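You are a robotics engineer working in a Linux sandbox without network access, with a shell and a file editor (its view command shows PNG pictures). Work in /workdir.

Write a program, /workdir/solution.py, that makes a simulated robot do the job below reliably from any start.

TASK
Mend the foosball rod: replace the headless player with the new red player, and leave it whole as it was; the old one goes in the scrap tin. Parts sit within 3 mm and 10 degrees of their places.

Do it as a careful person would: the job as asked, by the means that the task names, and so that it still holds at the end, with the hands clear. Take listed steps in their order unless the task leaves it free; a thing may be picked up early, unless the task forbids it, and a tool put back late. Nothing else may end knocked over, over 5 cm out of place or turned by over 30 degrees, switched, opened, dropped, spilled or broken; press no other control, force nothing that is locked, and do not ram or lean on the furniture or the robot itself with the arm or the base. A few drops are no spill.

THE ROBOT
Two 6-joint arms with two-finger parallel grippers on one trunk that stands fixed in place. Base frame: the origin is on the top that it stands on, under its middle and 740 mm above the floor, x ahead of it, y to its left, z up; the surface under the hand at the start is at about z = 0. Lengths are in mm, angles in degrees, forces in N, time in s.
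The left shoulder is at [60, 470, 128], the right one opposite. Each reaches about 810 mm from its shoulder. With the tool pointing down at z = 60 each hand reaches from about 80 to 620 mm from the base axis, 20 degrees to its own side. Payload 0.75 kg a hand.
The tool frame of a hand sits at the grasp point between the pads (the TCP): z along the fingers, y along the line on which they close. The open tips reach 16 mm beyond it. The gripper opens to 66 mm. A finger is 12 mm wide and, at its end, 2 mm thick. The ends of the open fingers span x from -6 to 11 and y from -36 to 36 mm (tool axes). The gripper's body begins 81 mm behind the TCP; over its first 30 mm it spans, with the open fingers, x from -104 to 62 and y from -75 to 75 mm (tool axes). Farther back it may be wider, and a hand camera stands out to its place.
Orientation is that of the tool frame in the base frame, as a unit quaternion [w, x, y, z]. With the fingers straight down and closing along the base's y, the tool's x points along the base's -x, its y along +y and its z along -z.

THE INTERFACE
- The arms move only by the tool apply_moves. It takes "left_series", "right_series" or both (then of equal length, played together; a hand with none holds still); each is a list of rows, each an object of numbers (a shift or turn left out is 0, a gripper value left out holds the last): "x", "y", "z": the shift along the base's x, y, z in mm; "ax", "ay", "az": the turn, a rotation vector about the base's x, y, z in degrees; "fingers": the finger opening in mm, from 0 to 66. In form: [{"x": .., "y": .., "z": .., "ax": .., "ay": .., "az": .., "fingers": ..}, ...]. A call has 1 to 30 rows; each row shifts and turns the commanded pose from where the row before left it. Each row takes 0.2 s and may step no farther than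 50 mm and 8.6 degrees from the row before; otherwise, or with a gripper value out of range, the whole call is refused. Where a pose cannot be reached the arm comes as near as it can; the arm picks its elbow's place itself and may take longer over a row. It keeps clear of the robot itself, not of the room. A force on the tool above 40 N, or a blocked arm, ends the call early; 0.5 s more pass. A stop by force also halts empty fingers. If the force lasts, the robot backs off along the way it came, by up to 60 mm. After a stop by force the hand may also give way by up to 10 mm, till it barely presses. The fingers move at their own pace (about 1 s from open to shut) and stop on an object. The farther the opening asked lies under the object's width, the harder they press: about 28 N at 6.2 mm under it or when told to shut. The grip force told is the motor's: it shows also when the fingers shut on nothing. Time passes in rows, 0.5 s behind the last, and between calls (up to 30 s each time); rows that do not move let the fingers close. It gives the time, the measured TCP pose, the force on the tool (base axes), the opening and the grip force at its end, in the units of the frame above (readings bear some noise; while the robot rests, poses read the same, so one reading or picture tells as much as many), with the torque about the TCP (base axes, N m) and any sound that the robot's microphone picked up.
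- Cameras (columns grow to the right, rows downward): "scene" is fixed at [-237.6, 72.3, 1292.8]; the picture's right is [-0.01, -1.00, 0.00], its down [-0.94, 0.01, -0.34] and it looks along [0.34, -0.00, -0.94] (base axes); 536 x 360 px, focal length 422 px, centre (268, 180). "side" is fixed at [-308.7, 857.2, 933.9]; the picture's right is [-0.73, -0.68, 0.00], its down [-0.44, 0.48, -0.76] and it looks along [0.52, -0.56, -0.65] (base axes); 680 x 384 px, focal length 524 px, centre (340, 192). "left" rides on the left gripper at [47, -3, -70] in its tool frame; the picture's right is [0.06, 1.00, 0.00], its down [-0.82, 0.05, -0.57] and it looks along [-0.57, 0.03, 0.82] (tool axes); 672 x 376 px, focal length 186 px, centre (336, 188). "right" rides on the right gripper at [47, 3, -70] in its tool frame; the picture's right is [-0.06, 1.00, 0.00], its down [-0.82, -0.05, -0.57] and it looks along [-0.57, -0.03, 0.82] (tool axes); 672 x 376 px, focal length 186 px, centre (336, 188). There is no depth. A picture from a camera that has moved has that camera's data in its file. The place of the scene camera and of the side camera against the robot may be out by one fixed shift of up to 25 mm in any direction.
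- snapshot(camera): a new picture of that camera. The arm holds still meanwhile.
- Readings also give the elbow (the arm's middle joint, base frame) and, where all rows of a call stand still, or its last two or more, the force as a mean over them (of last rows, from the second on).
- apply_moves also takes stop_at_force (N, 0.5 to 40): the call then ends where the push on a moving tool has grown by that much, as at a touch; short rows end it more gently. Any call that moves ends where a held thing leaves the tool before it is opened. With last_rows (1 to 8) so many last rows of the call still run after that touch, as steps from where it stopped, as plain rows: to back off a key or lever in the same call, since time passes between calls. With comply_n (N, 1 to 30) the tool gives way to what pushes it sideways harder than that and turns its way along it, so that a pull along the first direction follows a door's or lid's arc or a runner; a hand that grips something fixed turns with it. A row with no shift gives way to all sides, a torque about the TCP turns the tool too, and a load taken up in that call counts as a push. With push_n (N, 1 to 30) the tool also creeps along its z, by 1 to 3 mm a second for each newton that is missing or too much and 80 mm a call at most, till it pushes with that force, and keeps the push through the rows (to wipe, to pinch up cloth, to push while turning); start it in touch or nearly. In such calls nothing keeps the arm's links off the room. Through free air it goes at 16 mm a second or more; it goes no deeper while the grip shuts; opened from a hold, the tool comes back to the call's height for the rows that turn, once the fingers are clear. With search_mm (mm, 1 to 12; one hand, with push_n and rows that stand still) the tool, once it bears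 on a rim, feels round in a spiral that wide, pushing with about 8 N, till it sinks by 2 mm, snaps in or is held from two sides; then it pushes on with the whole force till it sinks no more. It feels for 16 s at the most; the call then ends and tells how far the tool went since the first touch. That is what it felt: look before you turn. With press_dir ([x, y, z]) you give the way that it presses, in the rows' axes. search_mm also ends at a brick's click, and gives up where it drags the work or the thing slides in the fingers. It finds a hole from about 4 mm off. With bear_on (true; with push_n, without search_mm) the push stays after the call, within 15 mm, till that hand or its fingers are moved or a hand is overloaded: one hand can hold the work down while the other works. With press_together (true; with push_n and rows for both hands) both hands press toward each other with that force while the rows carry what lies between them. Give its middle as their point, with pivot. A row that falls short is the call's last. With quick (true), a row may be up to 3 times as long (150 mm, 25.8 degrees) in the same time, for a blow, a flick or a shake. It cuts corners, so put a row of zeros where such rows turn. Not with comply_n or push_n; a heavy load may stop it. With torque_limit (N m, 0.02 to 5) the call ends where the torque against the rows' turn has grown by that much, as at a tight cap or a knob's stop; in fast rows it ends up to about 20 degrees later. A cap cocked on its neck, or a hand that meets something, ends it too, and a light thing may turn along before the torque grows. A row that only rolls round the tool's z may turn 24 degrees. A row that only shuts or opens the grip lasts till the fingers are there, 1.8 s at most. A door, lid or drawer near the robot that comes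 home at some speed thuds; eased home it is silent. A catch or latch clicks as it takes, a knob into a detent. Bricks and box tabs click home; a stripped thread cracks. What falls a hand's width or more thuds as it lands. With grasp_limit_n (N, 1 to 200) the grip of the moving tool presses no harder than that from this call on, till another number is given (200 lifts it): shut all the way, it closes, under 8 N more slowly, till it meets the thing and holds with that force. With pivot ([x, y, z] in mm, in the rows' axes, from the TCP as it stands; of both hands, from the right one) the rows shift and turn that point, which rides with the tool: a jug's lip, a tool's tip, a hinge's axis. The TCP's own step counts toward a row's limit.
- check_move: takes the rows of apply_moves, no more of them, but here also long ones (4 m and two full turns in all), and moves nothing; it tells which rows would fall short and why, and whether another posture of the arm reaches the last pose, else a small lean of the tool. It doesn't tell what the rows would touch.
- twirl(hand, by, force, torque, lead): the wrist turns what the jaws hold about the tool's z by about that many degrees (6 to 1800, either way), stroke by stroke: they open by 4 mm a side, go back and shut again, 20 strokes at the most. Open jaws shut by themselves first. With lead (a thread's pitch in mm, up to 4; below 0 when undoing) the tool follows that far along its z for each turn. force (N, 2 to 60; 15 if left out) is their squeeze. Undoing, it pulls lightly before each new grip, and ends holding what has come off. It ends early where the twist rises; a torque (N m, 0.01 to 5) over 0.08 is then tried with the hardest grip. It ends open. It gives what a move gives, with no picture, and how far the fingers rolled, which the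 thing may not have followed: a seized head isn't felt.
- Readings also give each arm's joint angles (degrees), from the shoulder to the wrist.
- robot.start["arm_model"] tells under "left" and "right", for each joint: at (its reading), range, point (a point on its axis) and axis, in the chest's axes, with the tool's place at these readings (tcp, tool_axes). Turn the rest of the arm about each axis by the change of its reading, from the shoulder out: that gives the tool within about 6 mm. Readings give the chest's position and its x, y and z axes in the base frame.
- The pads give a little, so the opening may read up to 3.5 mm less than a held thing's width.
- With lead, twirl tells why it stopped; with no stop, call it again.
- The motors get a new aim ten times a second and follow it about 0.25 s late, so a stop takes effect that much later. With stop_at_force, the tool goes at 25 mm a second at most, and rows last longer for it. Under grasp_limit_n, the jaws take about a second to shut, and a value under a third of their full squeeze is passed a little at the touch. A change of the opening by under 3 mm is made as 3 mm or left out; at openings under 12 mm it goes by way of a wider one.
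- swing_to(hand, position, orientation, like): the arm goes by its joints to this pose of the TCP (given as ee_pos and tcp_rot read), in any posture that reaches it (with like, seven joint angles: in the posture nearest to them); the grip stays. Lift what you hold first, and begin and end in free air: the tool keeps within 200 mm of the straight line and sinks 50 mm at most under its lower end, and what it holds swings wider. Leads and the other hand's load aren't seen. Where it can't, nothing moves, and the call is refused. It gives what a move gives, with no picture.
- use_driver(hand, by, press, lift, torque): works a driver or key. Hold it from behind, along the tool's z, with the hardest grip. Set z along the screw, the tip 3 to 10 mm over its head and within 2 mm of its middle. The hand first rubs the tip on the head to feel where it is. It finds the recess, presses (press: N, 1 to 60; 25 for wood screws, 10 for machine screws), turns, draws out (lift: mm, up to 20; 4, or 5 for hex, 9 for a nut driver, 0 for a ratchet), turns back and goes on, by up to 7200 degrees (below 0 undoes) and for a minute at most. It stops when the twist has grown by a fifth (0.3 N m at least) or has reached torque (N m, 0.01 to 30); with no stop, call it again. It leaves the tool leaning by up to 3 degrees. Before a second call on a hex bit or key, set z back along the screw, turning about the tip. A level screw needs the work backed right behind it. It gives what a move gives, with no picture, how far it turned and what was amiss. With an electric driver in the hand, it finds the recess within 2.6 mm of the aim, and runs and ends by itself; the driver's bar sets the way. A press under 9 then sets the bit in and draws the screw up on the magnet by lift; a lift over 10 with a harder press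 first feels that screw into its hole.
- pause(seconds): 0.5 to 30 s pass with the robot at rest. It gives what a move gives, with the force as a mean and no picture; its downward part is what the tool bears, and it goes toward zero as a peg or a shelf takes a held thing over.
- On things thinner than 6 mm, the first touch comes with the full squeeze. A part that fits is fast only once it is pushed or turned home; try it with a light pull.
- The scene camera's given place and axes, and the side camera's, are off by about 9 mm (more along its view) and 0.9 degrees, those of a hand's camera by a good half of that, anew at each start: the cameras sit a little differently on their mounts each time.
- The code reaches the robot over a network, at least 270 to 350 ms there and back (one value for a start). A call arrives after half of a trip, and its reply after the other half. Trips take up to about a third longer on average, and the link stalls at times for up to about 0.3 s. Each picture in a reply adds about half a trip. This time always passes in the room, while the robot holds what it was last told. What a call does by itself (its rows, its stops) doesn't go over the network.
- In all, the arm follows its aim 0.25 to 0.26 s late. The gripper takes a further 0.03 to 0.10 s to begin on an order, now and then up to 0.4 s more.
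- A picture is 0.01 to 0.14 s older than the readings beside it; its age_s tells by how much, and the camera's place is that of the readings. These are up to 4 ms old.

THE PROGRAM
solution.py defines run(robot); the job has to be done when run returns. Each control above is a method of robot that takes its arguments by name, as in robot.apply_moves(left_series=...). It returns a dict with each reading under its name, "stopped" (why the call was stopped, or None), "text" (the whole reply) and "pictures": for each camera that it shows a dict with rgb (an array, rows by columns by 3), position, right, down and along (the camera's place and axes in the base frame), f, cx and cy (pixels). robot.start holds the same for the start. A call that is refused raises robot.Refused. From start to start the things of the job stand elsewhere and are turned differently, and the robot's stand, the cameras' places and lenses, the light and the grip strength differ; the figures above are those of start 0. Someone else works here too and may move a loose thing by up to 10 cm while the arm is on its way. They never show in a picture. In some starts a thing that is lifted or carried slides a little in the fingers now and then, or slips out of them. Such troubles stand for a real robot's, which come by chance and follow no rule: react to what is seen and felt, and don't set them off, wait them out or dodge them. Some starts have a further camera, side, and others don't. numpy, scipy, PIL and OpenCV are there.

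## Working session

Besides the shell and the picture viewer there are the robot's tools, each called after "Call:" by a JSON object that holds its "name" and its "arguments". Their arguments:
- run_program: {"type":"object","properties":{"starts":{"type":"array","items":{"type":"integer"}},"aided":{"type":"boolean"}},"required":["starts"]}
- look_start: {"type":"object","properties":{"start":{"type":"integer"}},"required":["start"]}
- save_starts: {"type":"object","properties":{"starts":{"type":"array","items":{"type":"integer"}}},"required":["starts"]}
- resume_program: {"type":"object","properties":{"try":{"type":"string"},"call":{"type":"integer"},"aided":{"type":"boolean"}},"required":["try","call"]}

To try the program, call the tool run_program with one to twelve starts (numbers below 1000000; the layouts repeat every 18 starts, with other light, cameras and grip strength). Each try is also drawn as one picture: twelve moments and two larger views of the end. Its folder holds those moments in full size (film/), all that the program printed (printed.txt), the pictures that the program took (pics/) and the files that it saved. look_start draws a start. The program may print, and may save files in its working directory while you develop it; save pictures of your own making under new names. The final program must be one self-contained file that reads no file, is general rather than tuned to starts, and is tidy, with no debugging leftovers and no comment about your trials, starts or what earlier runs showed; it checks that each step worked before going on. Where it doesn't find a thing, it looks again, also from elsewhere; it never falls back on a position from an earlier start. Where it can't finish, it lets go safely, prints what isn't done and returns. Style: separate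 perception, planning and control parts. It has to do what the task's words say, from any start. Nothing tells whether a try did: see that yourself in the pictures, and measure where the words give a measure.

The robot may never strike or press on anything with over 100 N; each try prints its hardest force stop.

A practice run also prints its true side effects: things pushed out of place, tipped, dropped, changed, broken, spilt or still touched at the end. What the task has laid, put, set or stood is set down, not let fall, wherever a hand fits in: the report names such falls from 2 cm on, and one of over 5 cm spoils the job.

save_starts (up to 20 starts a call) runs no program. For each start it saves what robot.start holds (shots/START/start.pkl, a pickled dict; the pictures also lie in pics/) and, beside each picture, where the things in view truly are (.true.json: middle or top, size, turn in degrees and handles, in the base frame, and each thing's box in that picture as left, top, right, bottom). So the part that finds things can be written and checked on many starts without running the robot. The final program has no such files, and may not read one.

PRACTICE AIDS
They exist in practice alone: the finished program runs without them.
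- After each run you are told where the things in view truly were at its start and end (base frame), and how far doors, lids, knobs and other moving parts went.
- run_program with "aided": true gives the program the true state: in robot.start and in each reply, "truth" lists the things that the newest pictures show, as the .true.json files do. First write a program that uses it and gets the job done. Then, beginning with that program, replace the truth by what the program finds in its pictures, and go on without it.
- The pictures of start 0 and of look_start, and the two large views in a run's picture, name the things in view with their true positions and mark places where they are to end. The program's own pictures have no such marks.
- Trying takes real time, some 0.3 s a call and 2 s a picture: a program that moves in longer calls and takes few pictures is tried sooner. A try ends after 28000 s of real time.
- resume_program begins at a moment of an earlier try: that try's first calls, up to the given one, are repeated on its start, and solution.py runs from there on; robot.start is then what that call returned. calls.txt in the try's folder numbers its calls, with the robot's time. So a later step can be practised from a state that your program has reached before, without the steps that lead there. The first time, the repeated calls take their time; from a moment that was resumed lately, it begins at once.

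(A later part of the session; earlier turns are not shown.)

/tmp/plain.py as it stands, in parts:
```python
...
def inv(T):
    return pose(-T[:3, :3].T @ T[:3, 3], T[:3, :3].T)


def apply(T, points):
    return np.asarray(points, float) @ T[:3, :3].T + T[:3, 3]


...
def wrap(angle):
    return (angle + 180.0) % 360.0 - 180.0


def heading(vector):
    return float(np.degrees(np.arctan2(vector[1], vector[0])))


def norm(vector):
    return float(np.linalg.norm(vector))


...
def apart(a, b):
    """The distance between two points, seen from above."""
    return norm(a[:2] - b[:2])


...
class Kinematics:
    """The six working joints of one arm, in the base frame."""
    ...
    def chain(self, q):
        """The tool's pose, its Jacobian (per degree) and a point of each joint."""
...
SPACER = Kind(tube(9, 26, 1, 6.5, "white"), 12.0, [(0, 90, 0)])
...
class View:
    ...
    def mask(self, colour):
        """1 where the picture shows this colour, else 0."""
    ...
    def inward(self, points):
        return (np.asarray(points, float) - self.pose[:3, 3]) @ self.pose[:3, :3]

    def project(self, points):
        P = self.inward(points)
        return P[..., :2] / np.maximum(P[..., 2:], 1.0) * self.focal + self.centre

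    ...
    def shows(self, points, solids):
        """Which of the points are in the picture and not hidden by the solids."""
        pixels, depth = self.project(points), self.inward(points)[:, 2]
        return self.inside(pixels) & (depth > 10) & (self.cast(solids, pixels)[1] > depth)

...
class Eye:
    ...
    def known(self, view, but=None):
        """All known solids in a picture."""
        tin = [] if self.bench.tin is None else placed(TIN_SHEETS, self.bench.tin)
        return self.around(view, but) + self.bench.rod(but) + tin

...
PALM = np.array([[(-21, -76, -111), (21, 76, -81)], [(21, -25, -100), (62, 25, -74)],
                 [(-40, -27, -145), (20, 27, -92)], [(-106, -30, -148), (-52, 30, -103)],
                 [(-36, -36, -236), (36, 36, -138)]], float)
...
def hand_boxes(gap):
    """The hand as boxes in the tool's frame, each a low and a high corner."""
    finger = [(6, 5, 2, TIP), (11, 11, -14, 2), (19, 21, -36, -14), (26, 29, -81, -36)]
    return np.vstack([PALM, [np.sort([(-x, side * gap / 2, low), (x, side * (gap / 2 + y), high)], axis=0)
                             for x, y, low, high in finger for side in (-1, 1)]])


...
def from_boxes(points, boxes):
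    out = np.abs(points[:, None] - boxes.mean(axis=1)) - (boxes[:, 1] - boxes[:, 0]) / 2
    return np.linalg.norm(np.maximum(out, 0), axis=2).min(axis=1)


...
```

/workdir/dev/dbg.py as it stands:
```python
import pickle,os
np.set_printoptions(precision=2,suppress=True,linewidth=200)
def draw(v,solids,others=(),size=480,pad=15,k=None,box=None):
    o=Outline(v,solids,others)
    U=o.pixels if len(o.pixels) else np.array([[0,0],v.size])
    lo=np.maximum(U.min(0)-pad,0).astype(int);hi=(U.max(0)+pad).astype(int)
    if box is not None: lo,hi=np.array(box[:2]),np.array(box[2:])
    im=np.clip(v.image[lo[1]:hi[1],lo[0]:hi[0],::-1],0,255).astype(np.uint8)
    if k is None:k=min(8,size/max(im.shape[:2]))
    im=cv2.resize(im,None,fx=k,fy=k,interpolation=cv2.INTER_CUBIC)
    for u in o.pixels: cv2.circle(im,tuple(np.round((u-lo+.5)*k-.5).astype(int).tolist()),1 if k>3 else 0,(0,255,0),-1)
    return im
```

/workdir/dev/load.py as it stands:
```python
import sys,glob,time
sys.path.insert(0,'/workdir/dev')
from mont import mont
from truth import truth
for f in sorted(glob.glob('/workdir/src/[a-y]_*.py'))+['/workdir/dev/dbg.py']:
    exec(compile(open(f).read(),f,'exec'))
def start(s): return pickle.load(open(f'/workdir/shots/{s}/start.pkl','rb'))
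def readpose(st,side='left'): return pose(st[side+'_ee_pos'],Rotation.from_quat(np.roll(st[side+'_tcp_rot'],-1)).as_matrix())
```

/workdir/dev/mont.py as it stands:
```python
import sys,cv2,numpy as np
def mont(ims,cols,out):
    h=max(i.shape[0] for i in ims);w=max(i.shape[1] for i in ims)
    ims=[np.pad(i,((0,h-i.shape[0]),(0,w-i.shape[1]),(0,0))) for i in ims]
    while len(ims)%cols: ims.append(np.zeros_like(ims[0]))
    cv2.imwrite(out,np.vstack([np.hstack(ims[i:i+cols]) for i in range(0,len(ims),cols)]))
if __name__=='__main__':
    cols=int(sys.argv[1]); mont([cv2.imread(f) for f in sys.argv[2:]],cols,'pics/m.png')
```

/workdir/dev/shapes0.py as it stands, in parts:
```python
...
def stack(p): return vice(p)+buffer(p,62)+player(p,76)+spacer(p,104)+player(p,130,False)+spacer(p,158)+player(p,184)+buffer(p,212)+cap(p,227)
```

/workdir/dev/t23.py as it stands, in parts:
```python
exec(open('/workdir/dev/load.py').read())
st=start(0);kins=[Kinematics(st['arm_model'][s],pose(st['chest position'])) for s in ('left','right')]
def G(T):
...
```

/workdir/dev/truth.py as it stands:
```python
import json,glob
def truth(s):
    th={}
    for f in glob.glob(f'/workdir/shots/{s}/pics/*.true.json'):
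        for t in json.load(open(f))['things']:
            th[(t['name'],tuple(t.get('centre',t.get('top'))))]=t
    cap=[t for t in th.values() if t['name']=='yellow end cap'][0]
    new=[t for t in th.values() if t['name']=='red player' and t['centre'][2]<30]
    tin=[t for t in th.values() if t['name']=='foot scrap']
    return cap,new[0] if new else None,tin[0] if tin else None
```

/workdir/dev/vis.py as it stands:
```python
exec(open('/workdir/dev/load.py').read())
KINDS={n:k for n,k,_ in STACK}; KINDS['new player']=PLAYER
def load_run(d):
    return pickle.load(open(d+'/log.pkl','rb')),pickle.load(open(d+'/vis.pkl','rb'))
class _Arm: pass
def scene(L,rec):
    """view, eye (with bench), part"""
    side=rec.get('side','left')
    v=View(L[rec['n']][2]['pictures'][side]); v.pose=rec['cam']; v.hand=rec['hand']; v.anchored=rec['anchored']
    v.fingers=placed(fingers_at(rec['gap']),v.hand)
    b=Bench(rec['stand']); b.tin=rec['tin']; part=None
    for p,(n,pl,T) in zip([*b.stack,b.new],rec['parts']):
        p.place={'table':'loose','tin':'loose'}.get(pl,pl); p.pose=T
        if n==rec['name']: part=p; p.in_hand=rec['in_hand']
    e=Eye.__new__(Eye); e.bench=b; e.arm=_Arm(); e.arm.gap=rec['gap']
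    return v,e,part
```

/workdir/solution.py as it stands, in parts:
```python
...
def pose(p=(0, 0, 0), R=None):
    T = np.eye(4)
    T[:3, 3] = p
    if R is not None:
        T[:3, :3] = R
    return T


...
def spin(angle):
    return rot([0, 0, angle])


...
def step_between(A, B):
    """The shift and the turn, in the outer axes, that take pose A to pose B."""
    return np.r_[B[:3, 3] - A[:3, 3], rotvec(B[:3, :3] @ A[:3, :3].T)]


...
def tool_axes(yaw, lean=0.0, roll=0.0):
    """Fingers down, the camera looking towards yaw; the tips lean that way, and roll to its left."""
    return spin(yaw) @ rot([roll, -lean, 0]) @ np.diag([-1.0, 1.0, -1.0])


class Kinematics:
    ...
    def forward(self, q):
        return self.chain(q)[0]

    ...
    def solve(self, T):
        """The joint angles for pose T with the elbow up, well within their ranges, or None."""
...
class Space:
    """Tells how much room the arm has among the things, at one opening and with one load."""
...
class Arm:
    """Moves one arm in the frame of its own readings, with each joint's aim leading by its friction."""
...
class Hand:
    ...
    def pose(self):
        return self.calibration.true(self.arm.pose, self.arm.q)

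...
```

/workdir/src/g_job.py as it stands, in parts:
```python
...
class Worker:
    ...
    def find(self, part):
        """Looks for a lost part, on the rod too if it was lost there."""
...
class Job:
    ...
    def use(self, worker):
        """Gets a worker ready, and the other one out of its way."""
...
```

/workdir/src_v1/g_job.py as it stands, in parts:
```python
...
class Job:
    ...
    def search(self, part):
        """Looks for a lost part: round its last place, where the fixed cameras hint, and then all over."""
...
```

View /workdir/pics/m.png

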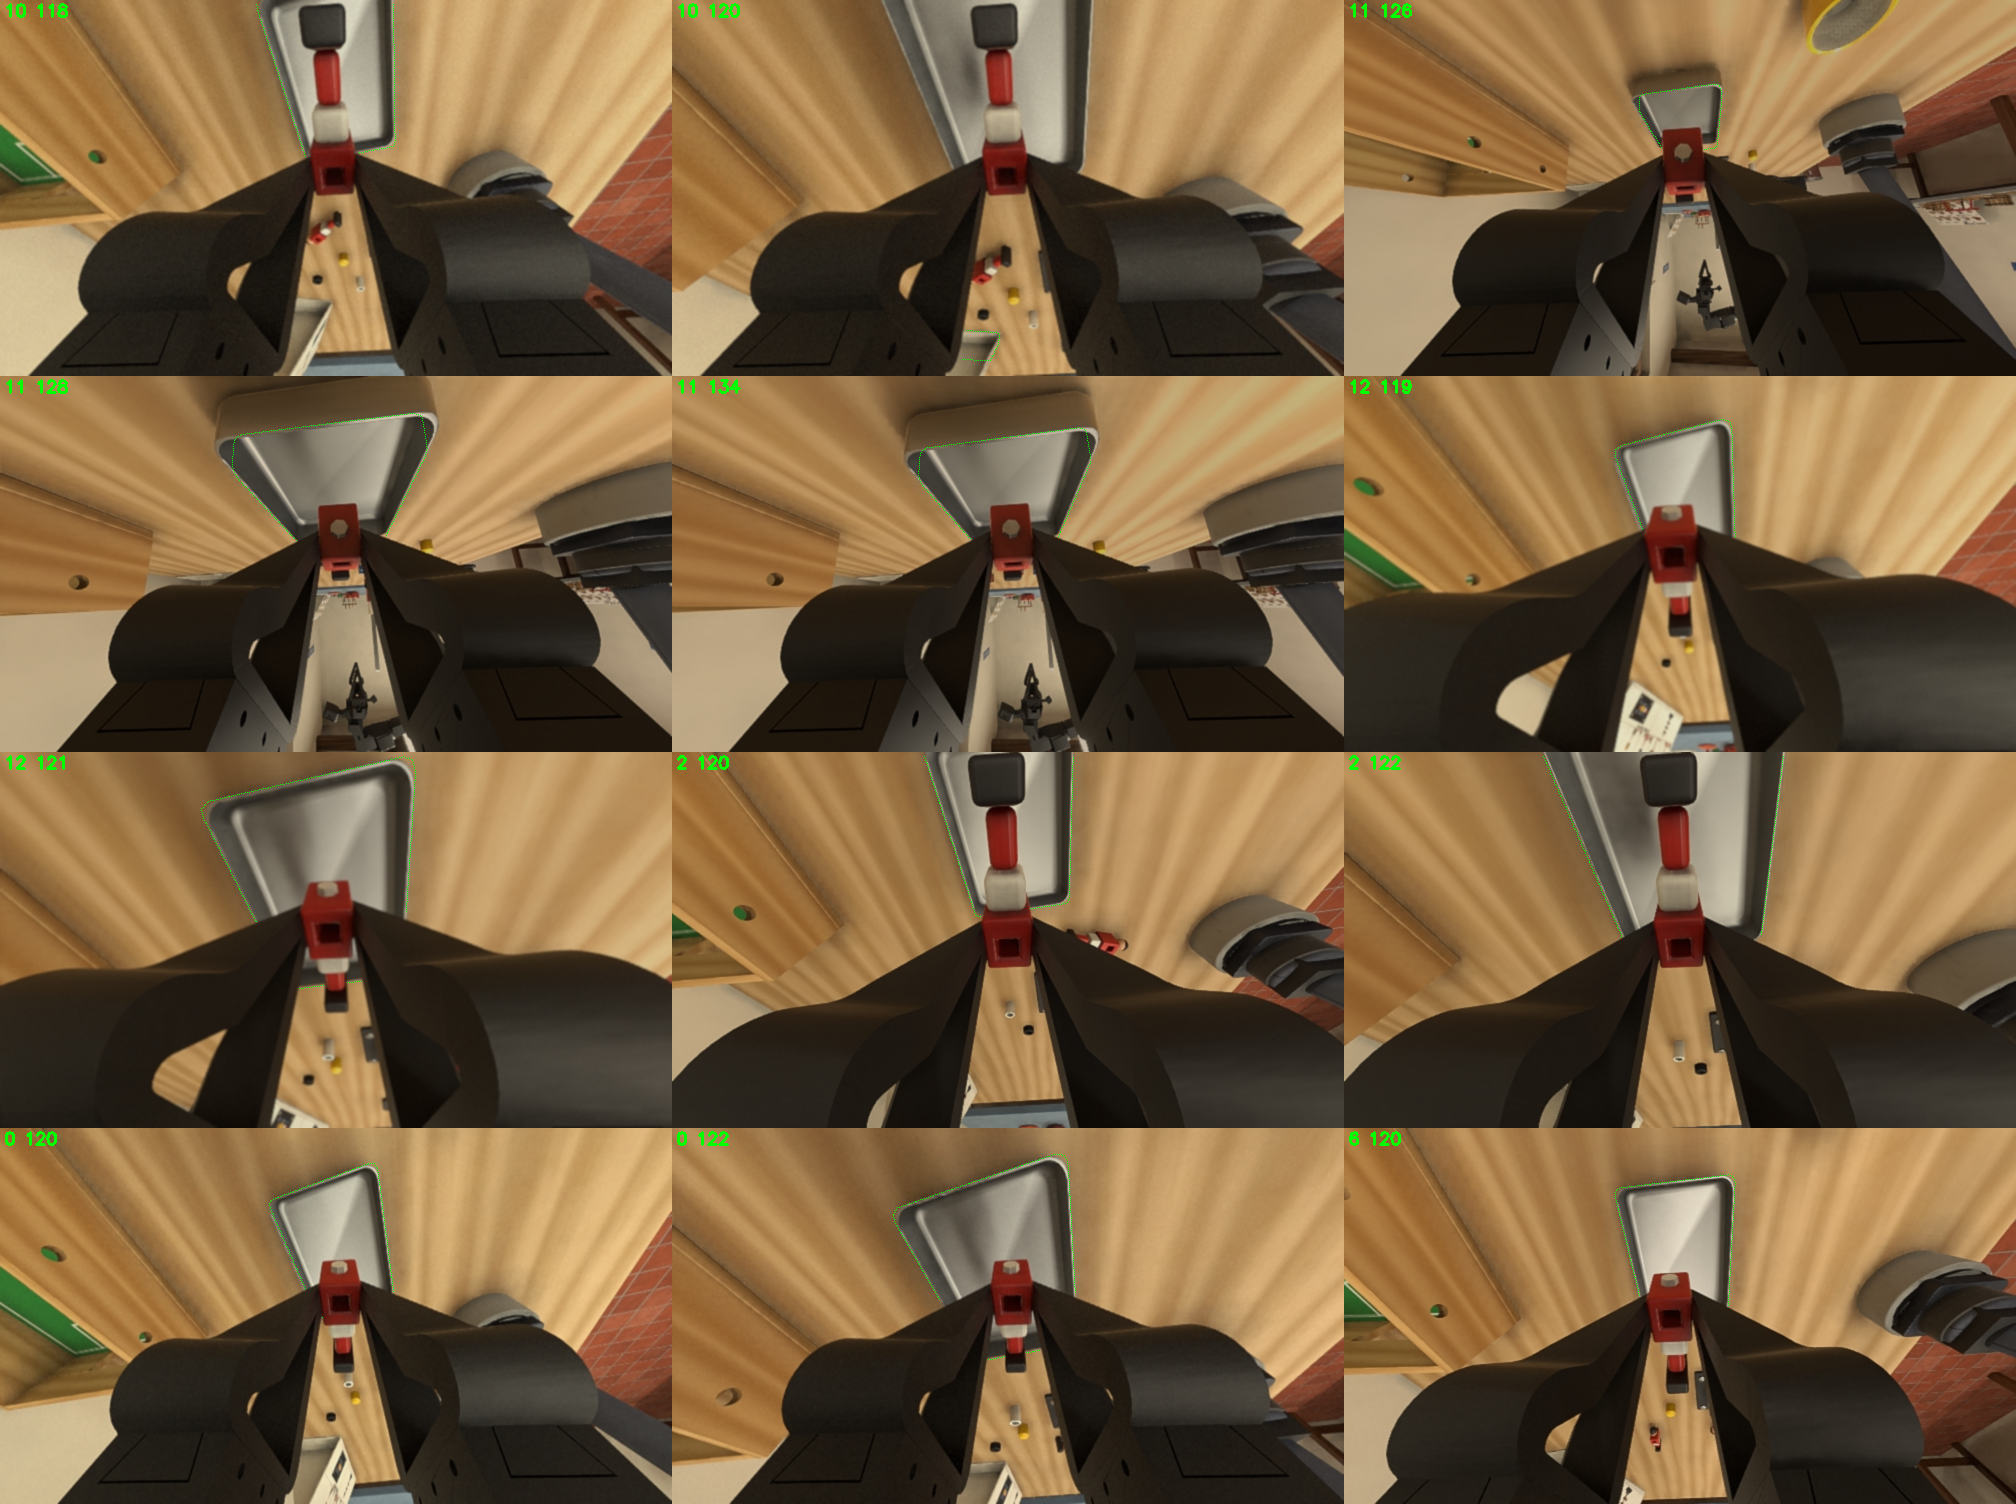

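```bash
cd /workdir; cat src/[a-g]_*.py > solution.py; cat >> solution.py <<'EOF'


def run(robot):
    import pickle
    rng = np.random.default_rng(1)
    arm = Arm(robot, "left")
    space = Space(arm.kin, np.array([[2000.0, 0, 0]]), 41)
    out = []
    while len(out) < 700:
        if rng.uniform() < 0.7:
            p = arm.kin.shoulder + spin(rng.uniform(-130, 60)) @ [rng.uniform(110, 280), 0, 0]
        else:
            p = spin(rng.uniform(-40, 130)) @ [rng.uniform(70, 220), 0, 0]
        p[2] = rng.choice([rng.uniform(18, 40), rng.uniform(40, 320)], p=[0.65, 0.35])
        T = pose(p, tool_axes(rng.uniform(-180, 180), rng.choice([0, 0, 0, 15, -15, 28, -28, 42, -38])))
        q = arm.kin.solve(T)
        if q is None:
            continue
        room = space.room(T, q)
        if room < 2:
            continue
        rows, last = [], arm.pose
        for k in np.linspace(0, 1, 5)[1:]:
            now = arm.kin.forward(arm.q + k * (q - arm.q))
            rows.append(dict(zip(("x", "y", "z", "ax", "ay", "az"), map(float, step_between(last, now)))))
            last = now
        rows[0]["fingers"] = 41.0
        try:
            r = robot.check_move(left_series=rows)
            out.append((T, q, room, r["text"]))
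        except robot.Refused as e:
            out.append((T, q, room, "REFUSED " + str(e)))
    pickle.dump(out, open("probe.pkl", "wb"))
    print(out[0][3])
EOF
```

```text
(no output)
```

Call:
{"name": "run_program", "arguments": {"starts": [12], "aided": true}}

```text
start 12: the program ran to its end; ended at 302 s after 700 calls; force stops 0; side effects: none; picture: runs/018_start12/film.png
truly, at the start (base frame, mm): rubber buffer middle [140.0, 100.0, 69.0], turned -90.0 degrees; red player middle [140.0, 112.0, 90.0], turned -90.0 degrees; white spacer middle [140.0, 100.0, 117.0], turned -90.0 degrees; red player middle [103.0, 311.0, 14.0], turned 38.0 degrees; white spacer middle [140.0, 100.0, 171.0], turned -90.0 degrees; red player middle [140.0, 112.0, 197.0], turned -90.0 degrees; rubber buffer middle [140.0, 101.0, 219.0], turned -90.0 degrees; yellow end cap middle [140.0, 100.0, 238.0], turned -90.0 degrees; headless player middle [140.0, 122.0, 144.0], turned -90.0 degrees; foot scrap top [190.0, -170.0, 4.0], turned -90.0 degrees; stripped foosball game middle [550.0, -320.0, 50.0], turned -94.0 degrees; yellow dip pot middle [50.0, -300.0, 19.0], turned -83.0 degrees
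truly, at the end (base frame, mm): rubber buffer middle [140.0, 100.0, 69.0], turned -90.0 degrees; red player middle [140.0, 112.0, 90.0], turned -90.0 degrees; white spacer middle [140.0, 100.0, 117.0], turned -90.0 degrees; red player middle [103.0, 311.0, 14.0], turned 38.0 degrees; white spacer middle [140.0, 100.0, 171.0], turned -90.0 degrees; red player middle [140.0, 112.0, 197.0], turned -90.0 degrees; rubber buffer middle [140.0, 101.0, 219.0], turned -90.0 degrees; yellow end cap middle [140.0, 100.0, 238.0], turned -90.0 degrees; headless player middle [140.0, 122.0, 144.0], turned -90.0 degrees; foot scrap top [190.0, -170.0, 4.0], turned -90.0 degrees; stripped foosball game middle [550.0, -320.0, 50.0], turned -94.0 degrees; yellow dip pot middle [50.0, -300.0, 19.0], turned -83.0 degrees; scrap tin middle [190.0, -170.0, 14.0], turned -90.0 degrees
left hand would fall short: row 4 (row 4: the arm would meet the robot's body; short by 56.0 mm and 12.0 degrees; no clear posture reaches the last pose from here)
```

```bash
cd /workdir; cat > dev/t28.py <<'EOF'
exec(open('/workdir/dev/load.py').read())
import re,collections
D=pickle.load(open('/workdir/runs/018_start12/probe.pkl','rb'))
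st=start(12);kin=Kinematics(st['arm_model']['left'],pose(st['chest position']))
print(kin.limits.T,kin.shoulder,kin.points)
print(collections.Counter(re.sub(r'[\d.]+','#',d[3])[:150] for d in D).most_common(12))
rows=[]
for T,q,room,txt in D:
    bad='row 4:' in txt and 'body' in txt.split('row 4:')[1]
    P=kin.chain(q)[2]
    rows.append((bad,apart(T[:3,3],kin.shoulder),apart(P[4],kin.shoulder),norm(P[4]-kin.shoulder),T[2,3],room,apart(T[:3,3],np.zeros(3)),*q))
R=np.array(rows)
import matplotlib;matplotlib.use('Agg');import matplotlib.pyplot as plt
f,a=plt.subplots(2,3,figsize=(16,9));c=np.where(R[:,0],'r','g');near=R[:,1]<290
a[0,0].scatter(R[near,1],R[near,4],c=c[near],s=9);a[0,0].set_title('tcp r, z')
a[0,1].scatter(R[near,3],R[near,5],c=c[near],s=9);a[0,1].set_title('wrist dist, room')
a[0,2].scatter(R[near,9],R[near,11],c=c[near],s=9);a[0,2].set_title('elbow, wrist pitch')
a[1,0].scatter(R[~near,6],R[~near,5],c=c[~near],s=9);a[1,0].set_title('mast r, room')
a[1,1].scatter(R[near,2],R[near,1],c=c[near],s=9);a[1,1].set_title('wrist r, tcp r')
a[1,2].scatter(R[~near,4],R[~near,5],c=c[~near],s=9);a[1,2].set_title('mast z, room')
plt.tight_layout();plt.savefig('/workdir/pics/m.png',dpi=80)
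EOF
python3 dev/t28.py
```

```text
[[-175. -104.    2. -175. -105. -175.]
 [ 175.   70.  178.  175.  126.  175.]] [ 60.  470.  128.2] [[ 60.  470.   80.2]
 [ 60.  470.  128.2]
 [ 68.  464.3 433.9]
 [203.  368.  545.7]
 [270.5 319.9 601.6]
 [269.8 320.2 496.9]]
[('every row is in reach', 605), ("left hand would fall short: row # (row #: the arm would meet the robot's body; short by # mm and # degrees; no clear posture reaches the last pose fro", 90), ("left hand would fall short: row # (row #: the arm would meet the robot's body; short by # mm and # degrees; another posture of the arm reaches the las", 4), ("left hand would fall short: row #, # (row #: the arm would meet the robot's body; short by # mm and # degrees; another posture of the arm reaches the ", 1)]Traceback (most recent call last):
  File "/workdir/dev/t28.py", line 13, in <module>
    import matplotlib;matplotlib.use('Agg');import matplotlib.pyplot as plt
    ^^^^^^^^^^^^^^^^^
ModuleNotFoundError: No module named 'matplotlib'
```

```bash
cd /workdir; cat > dev/t28.py <<'EOF'
exec(open('/workdir/dev/load.py').read())
import re,collections
D=pickle.load(open('/workdir/runs/018_start12/probe.pkl','rb'))
st=start(12);kin=Kinematics(st['arm_model']['left'],pose(st['chest position']))
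rows=[]
for T,q,room,txt in D:
    bad='row 4:' in txt and 'body' in txt.split('row 4:')[1]
    P=kin.chain(q)[2]
    rows.append((bad,apart(T[:3,3],kin.shoulder),apart(P[4],kin.shoulder),norm(P[4]-kin.shoulder),T[2,3],room,apart(T[:3,3],np.zeros(3)),*q))
R=np.array(rows)
def sc(m,i,j,title):
    im=np.full((330,420,3),255,np.uint8);x,y=R[m,i],R[m,j]
    for a,b,bad in zip(x,y,R[m,0]): cv2.circle(im,(int(10+400*(a-x.min())/np.ptp(x)),int(320-290*(b-y.min())/np.ptp(y))),2,(0,0,255) if bad else (0,160,0),-1)
    cv2.putText(im,f'{title} x {x.min():.0f}..{x.max():.0f} y {y.min():.0f}..{y.max():.0f}',(4,16),0,.45,(0,0,0),1);return im
near=R[:,1]<290
mont([sc(near,1,4,'tcp r, z'),sc(near,3,5,'wrist dist, room'),sc(near,9,11,'elbow, pitch'),sc(~near,6,5,'mast r, room'),sc(near,2,1,'wrist r, tcp r'),sc(~near,4,5,'mast z, room')],3,'/workdir/pics/m.png')
EOF
python3 dev/t28.py
```

```text
(no output)
```

View /workdir/pics/m.png

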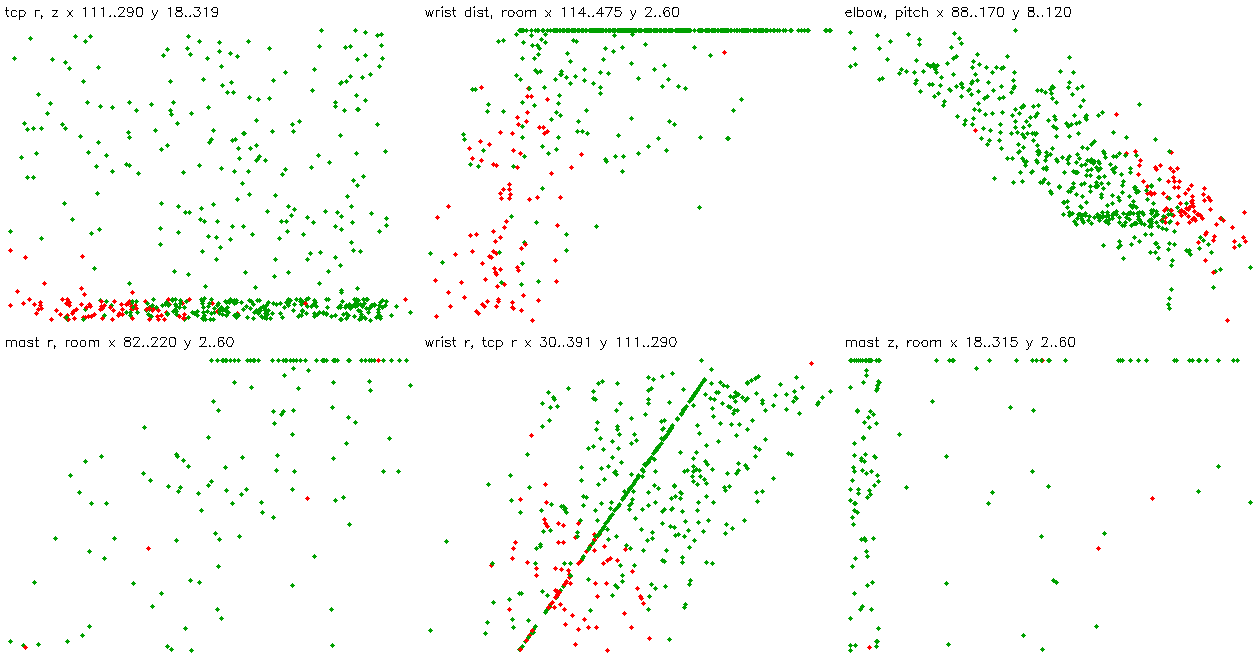

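```bash
cd /workdir; cat > dev/t28b.py <<'EOF'
exec(open('/workdir/dev/load.py').read())
D=pickle.load(open('/workdir/runs/018_start12/probe.pkl','rb'))
st=start(12);kin=Kinematics(st['arm_model']['left'],pose(st['chest position']))
D=[d for d in D if apart(d[0][:3,3],kin.shoulder)<270]
bad=np.array(['row 4:' in t and 'body' in t.split('row 4:')[1] for *_,t in D]);print(len(D),bad.sum())
res=[]
for name,boxes in (('palm',PALM),('all',hand_boxes(41)),('body',PALM[:1]),('nocam',PALM[[0,2,4]])):
  for dx in (-20,0,20):
    for zs in ([0],[20],[40],[60],[80],[100],[0,30,60],[20,50,80],[40,70,100]):
        pts=np.array([[60+dx,470,z] for z in zs],float)
        d=np.array([from_boxes(apply(inv(T),pts),boxes).min() for T,*_ in D])
        th=np.arange(40,200,2);err=[((d<t)!=bad).sum() for t in th];k=np.argmin(err)
        res.append((err[k],name,dx,zs,th[k],np.sort(d[bad])[-5:].round(),((d<np.sort(d[bad])[-2])&~bad).sum()))
for r in sorted(res,key=lambda r:r[0])[:8]: print(r)
for r in sorted(res,key=lambda r:r[-1])[:8]: print(r)
def G(T):
    yaw = wrap(heading(T[:3, 1]) - 90); z = spin(-yaw) @ T[:3, 2]
    out=heading(T[:3,3]-kin.shoulder)
    return "r%d az%d z%d relyaw %d l%d"%(apart(T[:3,3],kin.shoulder),out,T[2,3],wrap(yaw-out),np.degrees(np.arctan2(z[0], -z[2])))
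L=[(apart(T[:3,3],kin.shoulder),G(T),b,t[t.find('short by'):][:32]) for (T,q,room,t),b in zip(D,bad) if T[2,3]<45 and T[2,2]<-.99 and 140<apart(T[:3,3],kin.shoulder)<205]
for l in sorted(L): print(l[1:])
EOF
python3 dev/t28b.py
```

```text
513 89
(np.int64(22), 'body', 0, [80], np.int64(112), array([134., 135., 139., 144., 159.]), np.int64(72))
(np.int64(22), 'body', 0, [20, 50, 80], np.int64(112), array([134., 135., 139., 144., 159.]), np.int64(72))
(np.int64(23), 'all', 0, [0], np.int64(128), array([137., 138., 138., 139., 141.]), np.int64(25))
(np.int64(24), 'all', -20, [20], np.int64(128), array([145., 145., 145., 147., 149.]), np.int64(42))
(np.int64(24), 'all', 0, [20], np.int64(120), array([130., 130., 130., 131., 133.]), np.int64(25))
(np.int64(24), 'body', 0, [60], np.int64(124), array([141., 144., 149., 151., 164.]), np.int64(77))
(np.int64(24), 'body', 0, [100], np.int64(108), array([129., 129., 130., 139., 157.]), np.int64(71))
(np.int64(24), 'body', 0, [0, 30, 60], np.int64(124), array([141., 144., 149., 151., 164.]), np.int64(77))
(np.int64(23), 'all', 0, [0], np.int64(128), array([137., 138., 138., 139., 141.]), np.int64(25))
(np.int64(24), 'all', 0, [20], np.int64(120), array([130., 130., 130., 131., 133.]), np.int64(25))
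(np.int64(25), 'all', 0, [40], np.int64(110), array([121., 122., 122., 124., 125.]), np.int64(29))
(np.int64(26), 'all', 0, [60], np.int64(104), array([116., 117., 118., 118., 123.]), np.int64(29))
(np.int64(26), 'all', 0, [0, 30, 60], np.int64(104), array([116., 117., 118., 118., 123.]), np.int64(30))
(np.int64(25), 'all', -20, [0], np.int64(140), array([153., 153., 153., 156., 158.]), np.int64(40))
(np.int64(24), 'all', -20, [20], np.int64(128), array([145., 145., 145., 147., 149.]), np.int64(42))
(np.int64(33), 'all', 0, [80], np.int64(98), array([110., 110., 111., 116., 117.]), np.int64(42))
('r140 az-93 z28 relyaw 88 l0', np.True_, 'short by 44.0 mm and 0.0 degrees')
('r143 az-17 z33 relyaw -75 l0', np.True_, 'short by 41.0 mm and 8.0 degrees')
('r144 az47 z21 relyaw -92 l0', np.True_, 'short by 55.0 mm and 5.0 degrees')
('r145 az-40 z31 relyaw 28 l0', np.True_, 'short by 16.0 mm and 0.0 degrees')
('r146 az-62 z21 relyaw -92 l0', np.True_, 'short by 40.0 mm and 13.0 degree')
('r146 az-114 z33 relyaw 27 l0', np.True_, 'short by 12.0 mm and 2.0 degrees')
('r151 az-6 z28 relyaw -105 l0', np.True_, 'short by 30.0 mm and 7.0 degrees')
('r152 az-43 z29 relyaw 100 l0', np.True_, 'short by 34.0 mm and 4.0 degrees')
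('r153 az-25 z33 relyaw 123 l0', np.True_, 'short by 31.0 mm and 7.0 degrees')
('r155 az-87 z31 relyaw 95 l0', np.True_, 'short by 21.0 mm and 0.0 degrees')
('r156 az-58 z33 relyaw 139 l0', np.False_, 'h')
('r157 az-81 z27 relyaw -114 l0', np.True_, 'short by 18.0 mm and 7.0 degrees')
('r164 az-99 z35 relyaw -64 l0', np.True_, 'short by 19.0 mm and 6.0 degrees')
('r165 az-38 z35 relyaw 155 l0', np.False_, 'h')
('r165 az-45 z28 relyaw 44 l0', np.True_, 'short by 14.0 mm and 0.0 degrees')
('r165 az55 z19 relyaw -37 l0', np.True_, 'short by 14.0 mm and 0.0 degrees')
('r166 az-87 z31 relyaw 9 l0', np.False_, 'h')
('r167 az-56 z37 relyaw -149 l0', np.False_, 'h')
('r171 az-28 z37 relyaw 128 l0', np.True_, 'short by 9.0 mm and 2.0 degrees;')
('r173 az-40 z23 relyaw 135 l0', np.False_, 'h')
('r174 az-1 z21 relyaw 67 l0', np.False_, 'h')
('r175 az35 z29 relyaw 45 l0', np.True_, 'short by 4.0 mm and 1.0 degrees;')
('r176 az-113 z30 relyaw 132 l0', np.False_, 'h')
('r178 az-110 z22 relyaw 115 l0', np.True_, 'short by 4.0 mm and 0.0 degrees;')
('r181 az16 z25 relyaw 107 l0', np.True_, 'short by 4.0 mm and 1.0 degrees;')
('r181 az-85 z24 relyaw -16 l0', np.False_, 'h')
('r181 az-78 z34 relyaw -165 l0', np.False_, 'h')
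('r183 az-10 z39 relyaw -53 l0', np.False_, 'h')
('r185 az18 z39 relyaw 11 l0', np.False_, 'h')
('r185 az10 z32 relyaw 80 l0', np.False_, 'h')
('r186 az-54 z31 relyaw 50 l0', np.False_, 'h')
('r187 az28 z35 relyaw -35 l0', np.False_, 'h')
('r188 az-21 z18 relyaw 133 l0', np.False_, 'h')
('r193 az0 z25 relyaw 152 l0', np.False_, 'h')
('r194 az-64 z23 relyaw 40 l0', np.False_, 'h')
('r194 az-16 z27 relyaw 54 l0', np.False_, 'h')
('r194 az-21 z26 relyaw 143 l0', np.False_, 'h')
('r196 az-92 z38 relyaw 119 l0', np.False_, 'h')
('r197 az38 z35 relyaw 151 l0', np.False_, 'h')
('r198 az-31 z18 relyaw -68 l0', np.False_, 'h')
('r203 az-92 z33 relyaw -107 l0', np.False_, 'h')
('r204 az-25 z28 relyaw -166 l0', np.False_, 'h')
('r204 az-62 z26 relyaw 150 l0', np.False_, 'h')
```

```bash
cd /workdir; python3 - <<'EOF'
import pickle,re,numpy as np
L=pickle.load(open('runs/017_start12/log.pkl','rb'))
aim=np.array(L[0][2]['left_ee_pos']);np.set_printoptions(precision=1,suppress=True)
for n,(name,k,r) in enumerate(L):
    if name!='apply_moves' or 'left_series' not in k: continue
    rows=k['left_series'];m=r.get('left hand out of reach, approached as far as the arm can')
    cut=int(re.search(r'row (\d+)',m).group(1)) if m else len(rows)
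    for row in rows[:cut]: aim=aim+[row.get(c,0) for c in 'xyz']
    if n>125 and (m or n%9==0) and n<215: print(n,len(rows),aim-r['left_ee_pos'],m)
EOF
```

```text
132 13 [-2.2 -1.5 -3.1] row 12 (row 12: the arm would meet the robot's body; short by 3.0 mm and 0.0 degrees)
136 5 [ -2.3  -0.1 -10.1] row 1 (row 1: the arm would meet the robot's body; short by 4.0 mm and 0.0 degrees)
138 7 [-0.7 -3.5 -9. ] row 3 (row 3: the arm would meet the robot's body; short by 3.0 mm and 0.0 degrees)
144 6 [ -2.6   0.5 -14.8] None
158 6 [ -1.8  -3.2 -19.9] row 4 (row 4: the arm would meet the robot's body; short by 3.0 mm and 0.0 degrees)
162 3 [ -2.   -2.2 -21.1] None
171 4 [ -1.8  -4.2 -15.9] None
180 3 [ -2.   -2.9 -26.3] None
189 2 [ -3.2  -0.4 -29.1] None
198 6 [ -3.1  -0.9 -32. ] None
```

```bash
cd /workdir; cat > dev/t29.py <<'EOF'
exec(open('/workdir/dev/vis.py').read())
ims=[]
def crop(v,c,r=24):
    u=v.project(c);k=v.focal/v.inward(c)[2];h=max(int(r*k),10)
    im=cv2.getRectSubPix(np.clip(v.image,0,255).astype(np.uint8),(2*h,2*h),tuple(map(float,u)))[...,::-1]
    m=cv2.getRectSubPix(np.uint8(255*v.mask('white')+100*v.mask('black')),(2*h,2*h),tuple(map(float,u)))
    return np.vstack([cv2.resize(im,(110,110),interpolation=cv2.INTER_CUBIC),cv2.cvtColor(cv2.resize(m,(110,110),interpolation=cv2.INTER_NEAREST),cv2.COLOR_GRAY2BGR)])
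for s in (0,1,2,4,5,6,8,9,11):
    L,V=load_run(f'/workdir/runs/017_start{s}');row=[];far=[]
    for rec in V:
        sp=[x for x in rec['parts'] if x[0]=='upper spacer'][0]
        if rec['name']=='upper spacer' and rec['what'] in('see_held','see_in_place') and len(row)<12:
            v,e,p=scene(L,rec);row.append(crop(v,apply(rec['before'],SPACER.middle)))
        elif sp[1]=='loose' and len(far)<6 and rec['n']%3==0:
            v,e,p=scene(L,rec);c=apply(sp[2],SPACER.middle)
            if v.shows(c[None],e.known(v,e.bench.stack[4]))[0] and v.inward(c)[2]<330: far.append(crop(v,c))
    ims+=(row+far+[np.zeros((220,110,3),np.uint8)]*18)[:17]
mont(ims[:17*5],17,'/workdir/pics/m.png');mont(ims[17*5:],17,'/workdir/pics/m1.png')
EOF
python3 dev/t29.py
```

```text
(no output)
```

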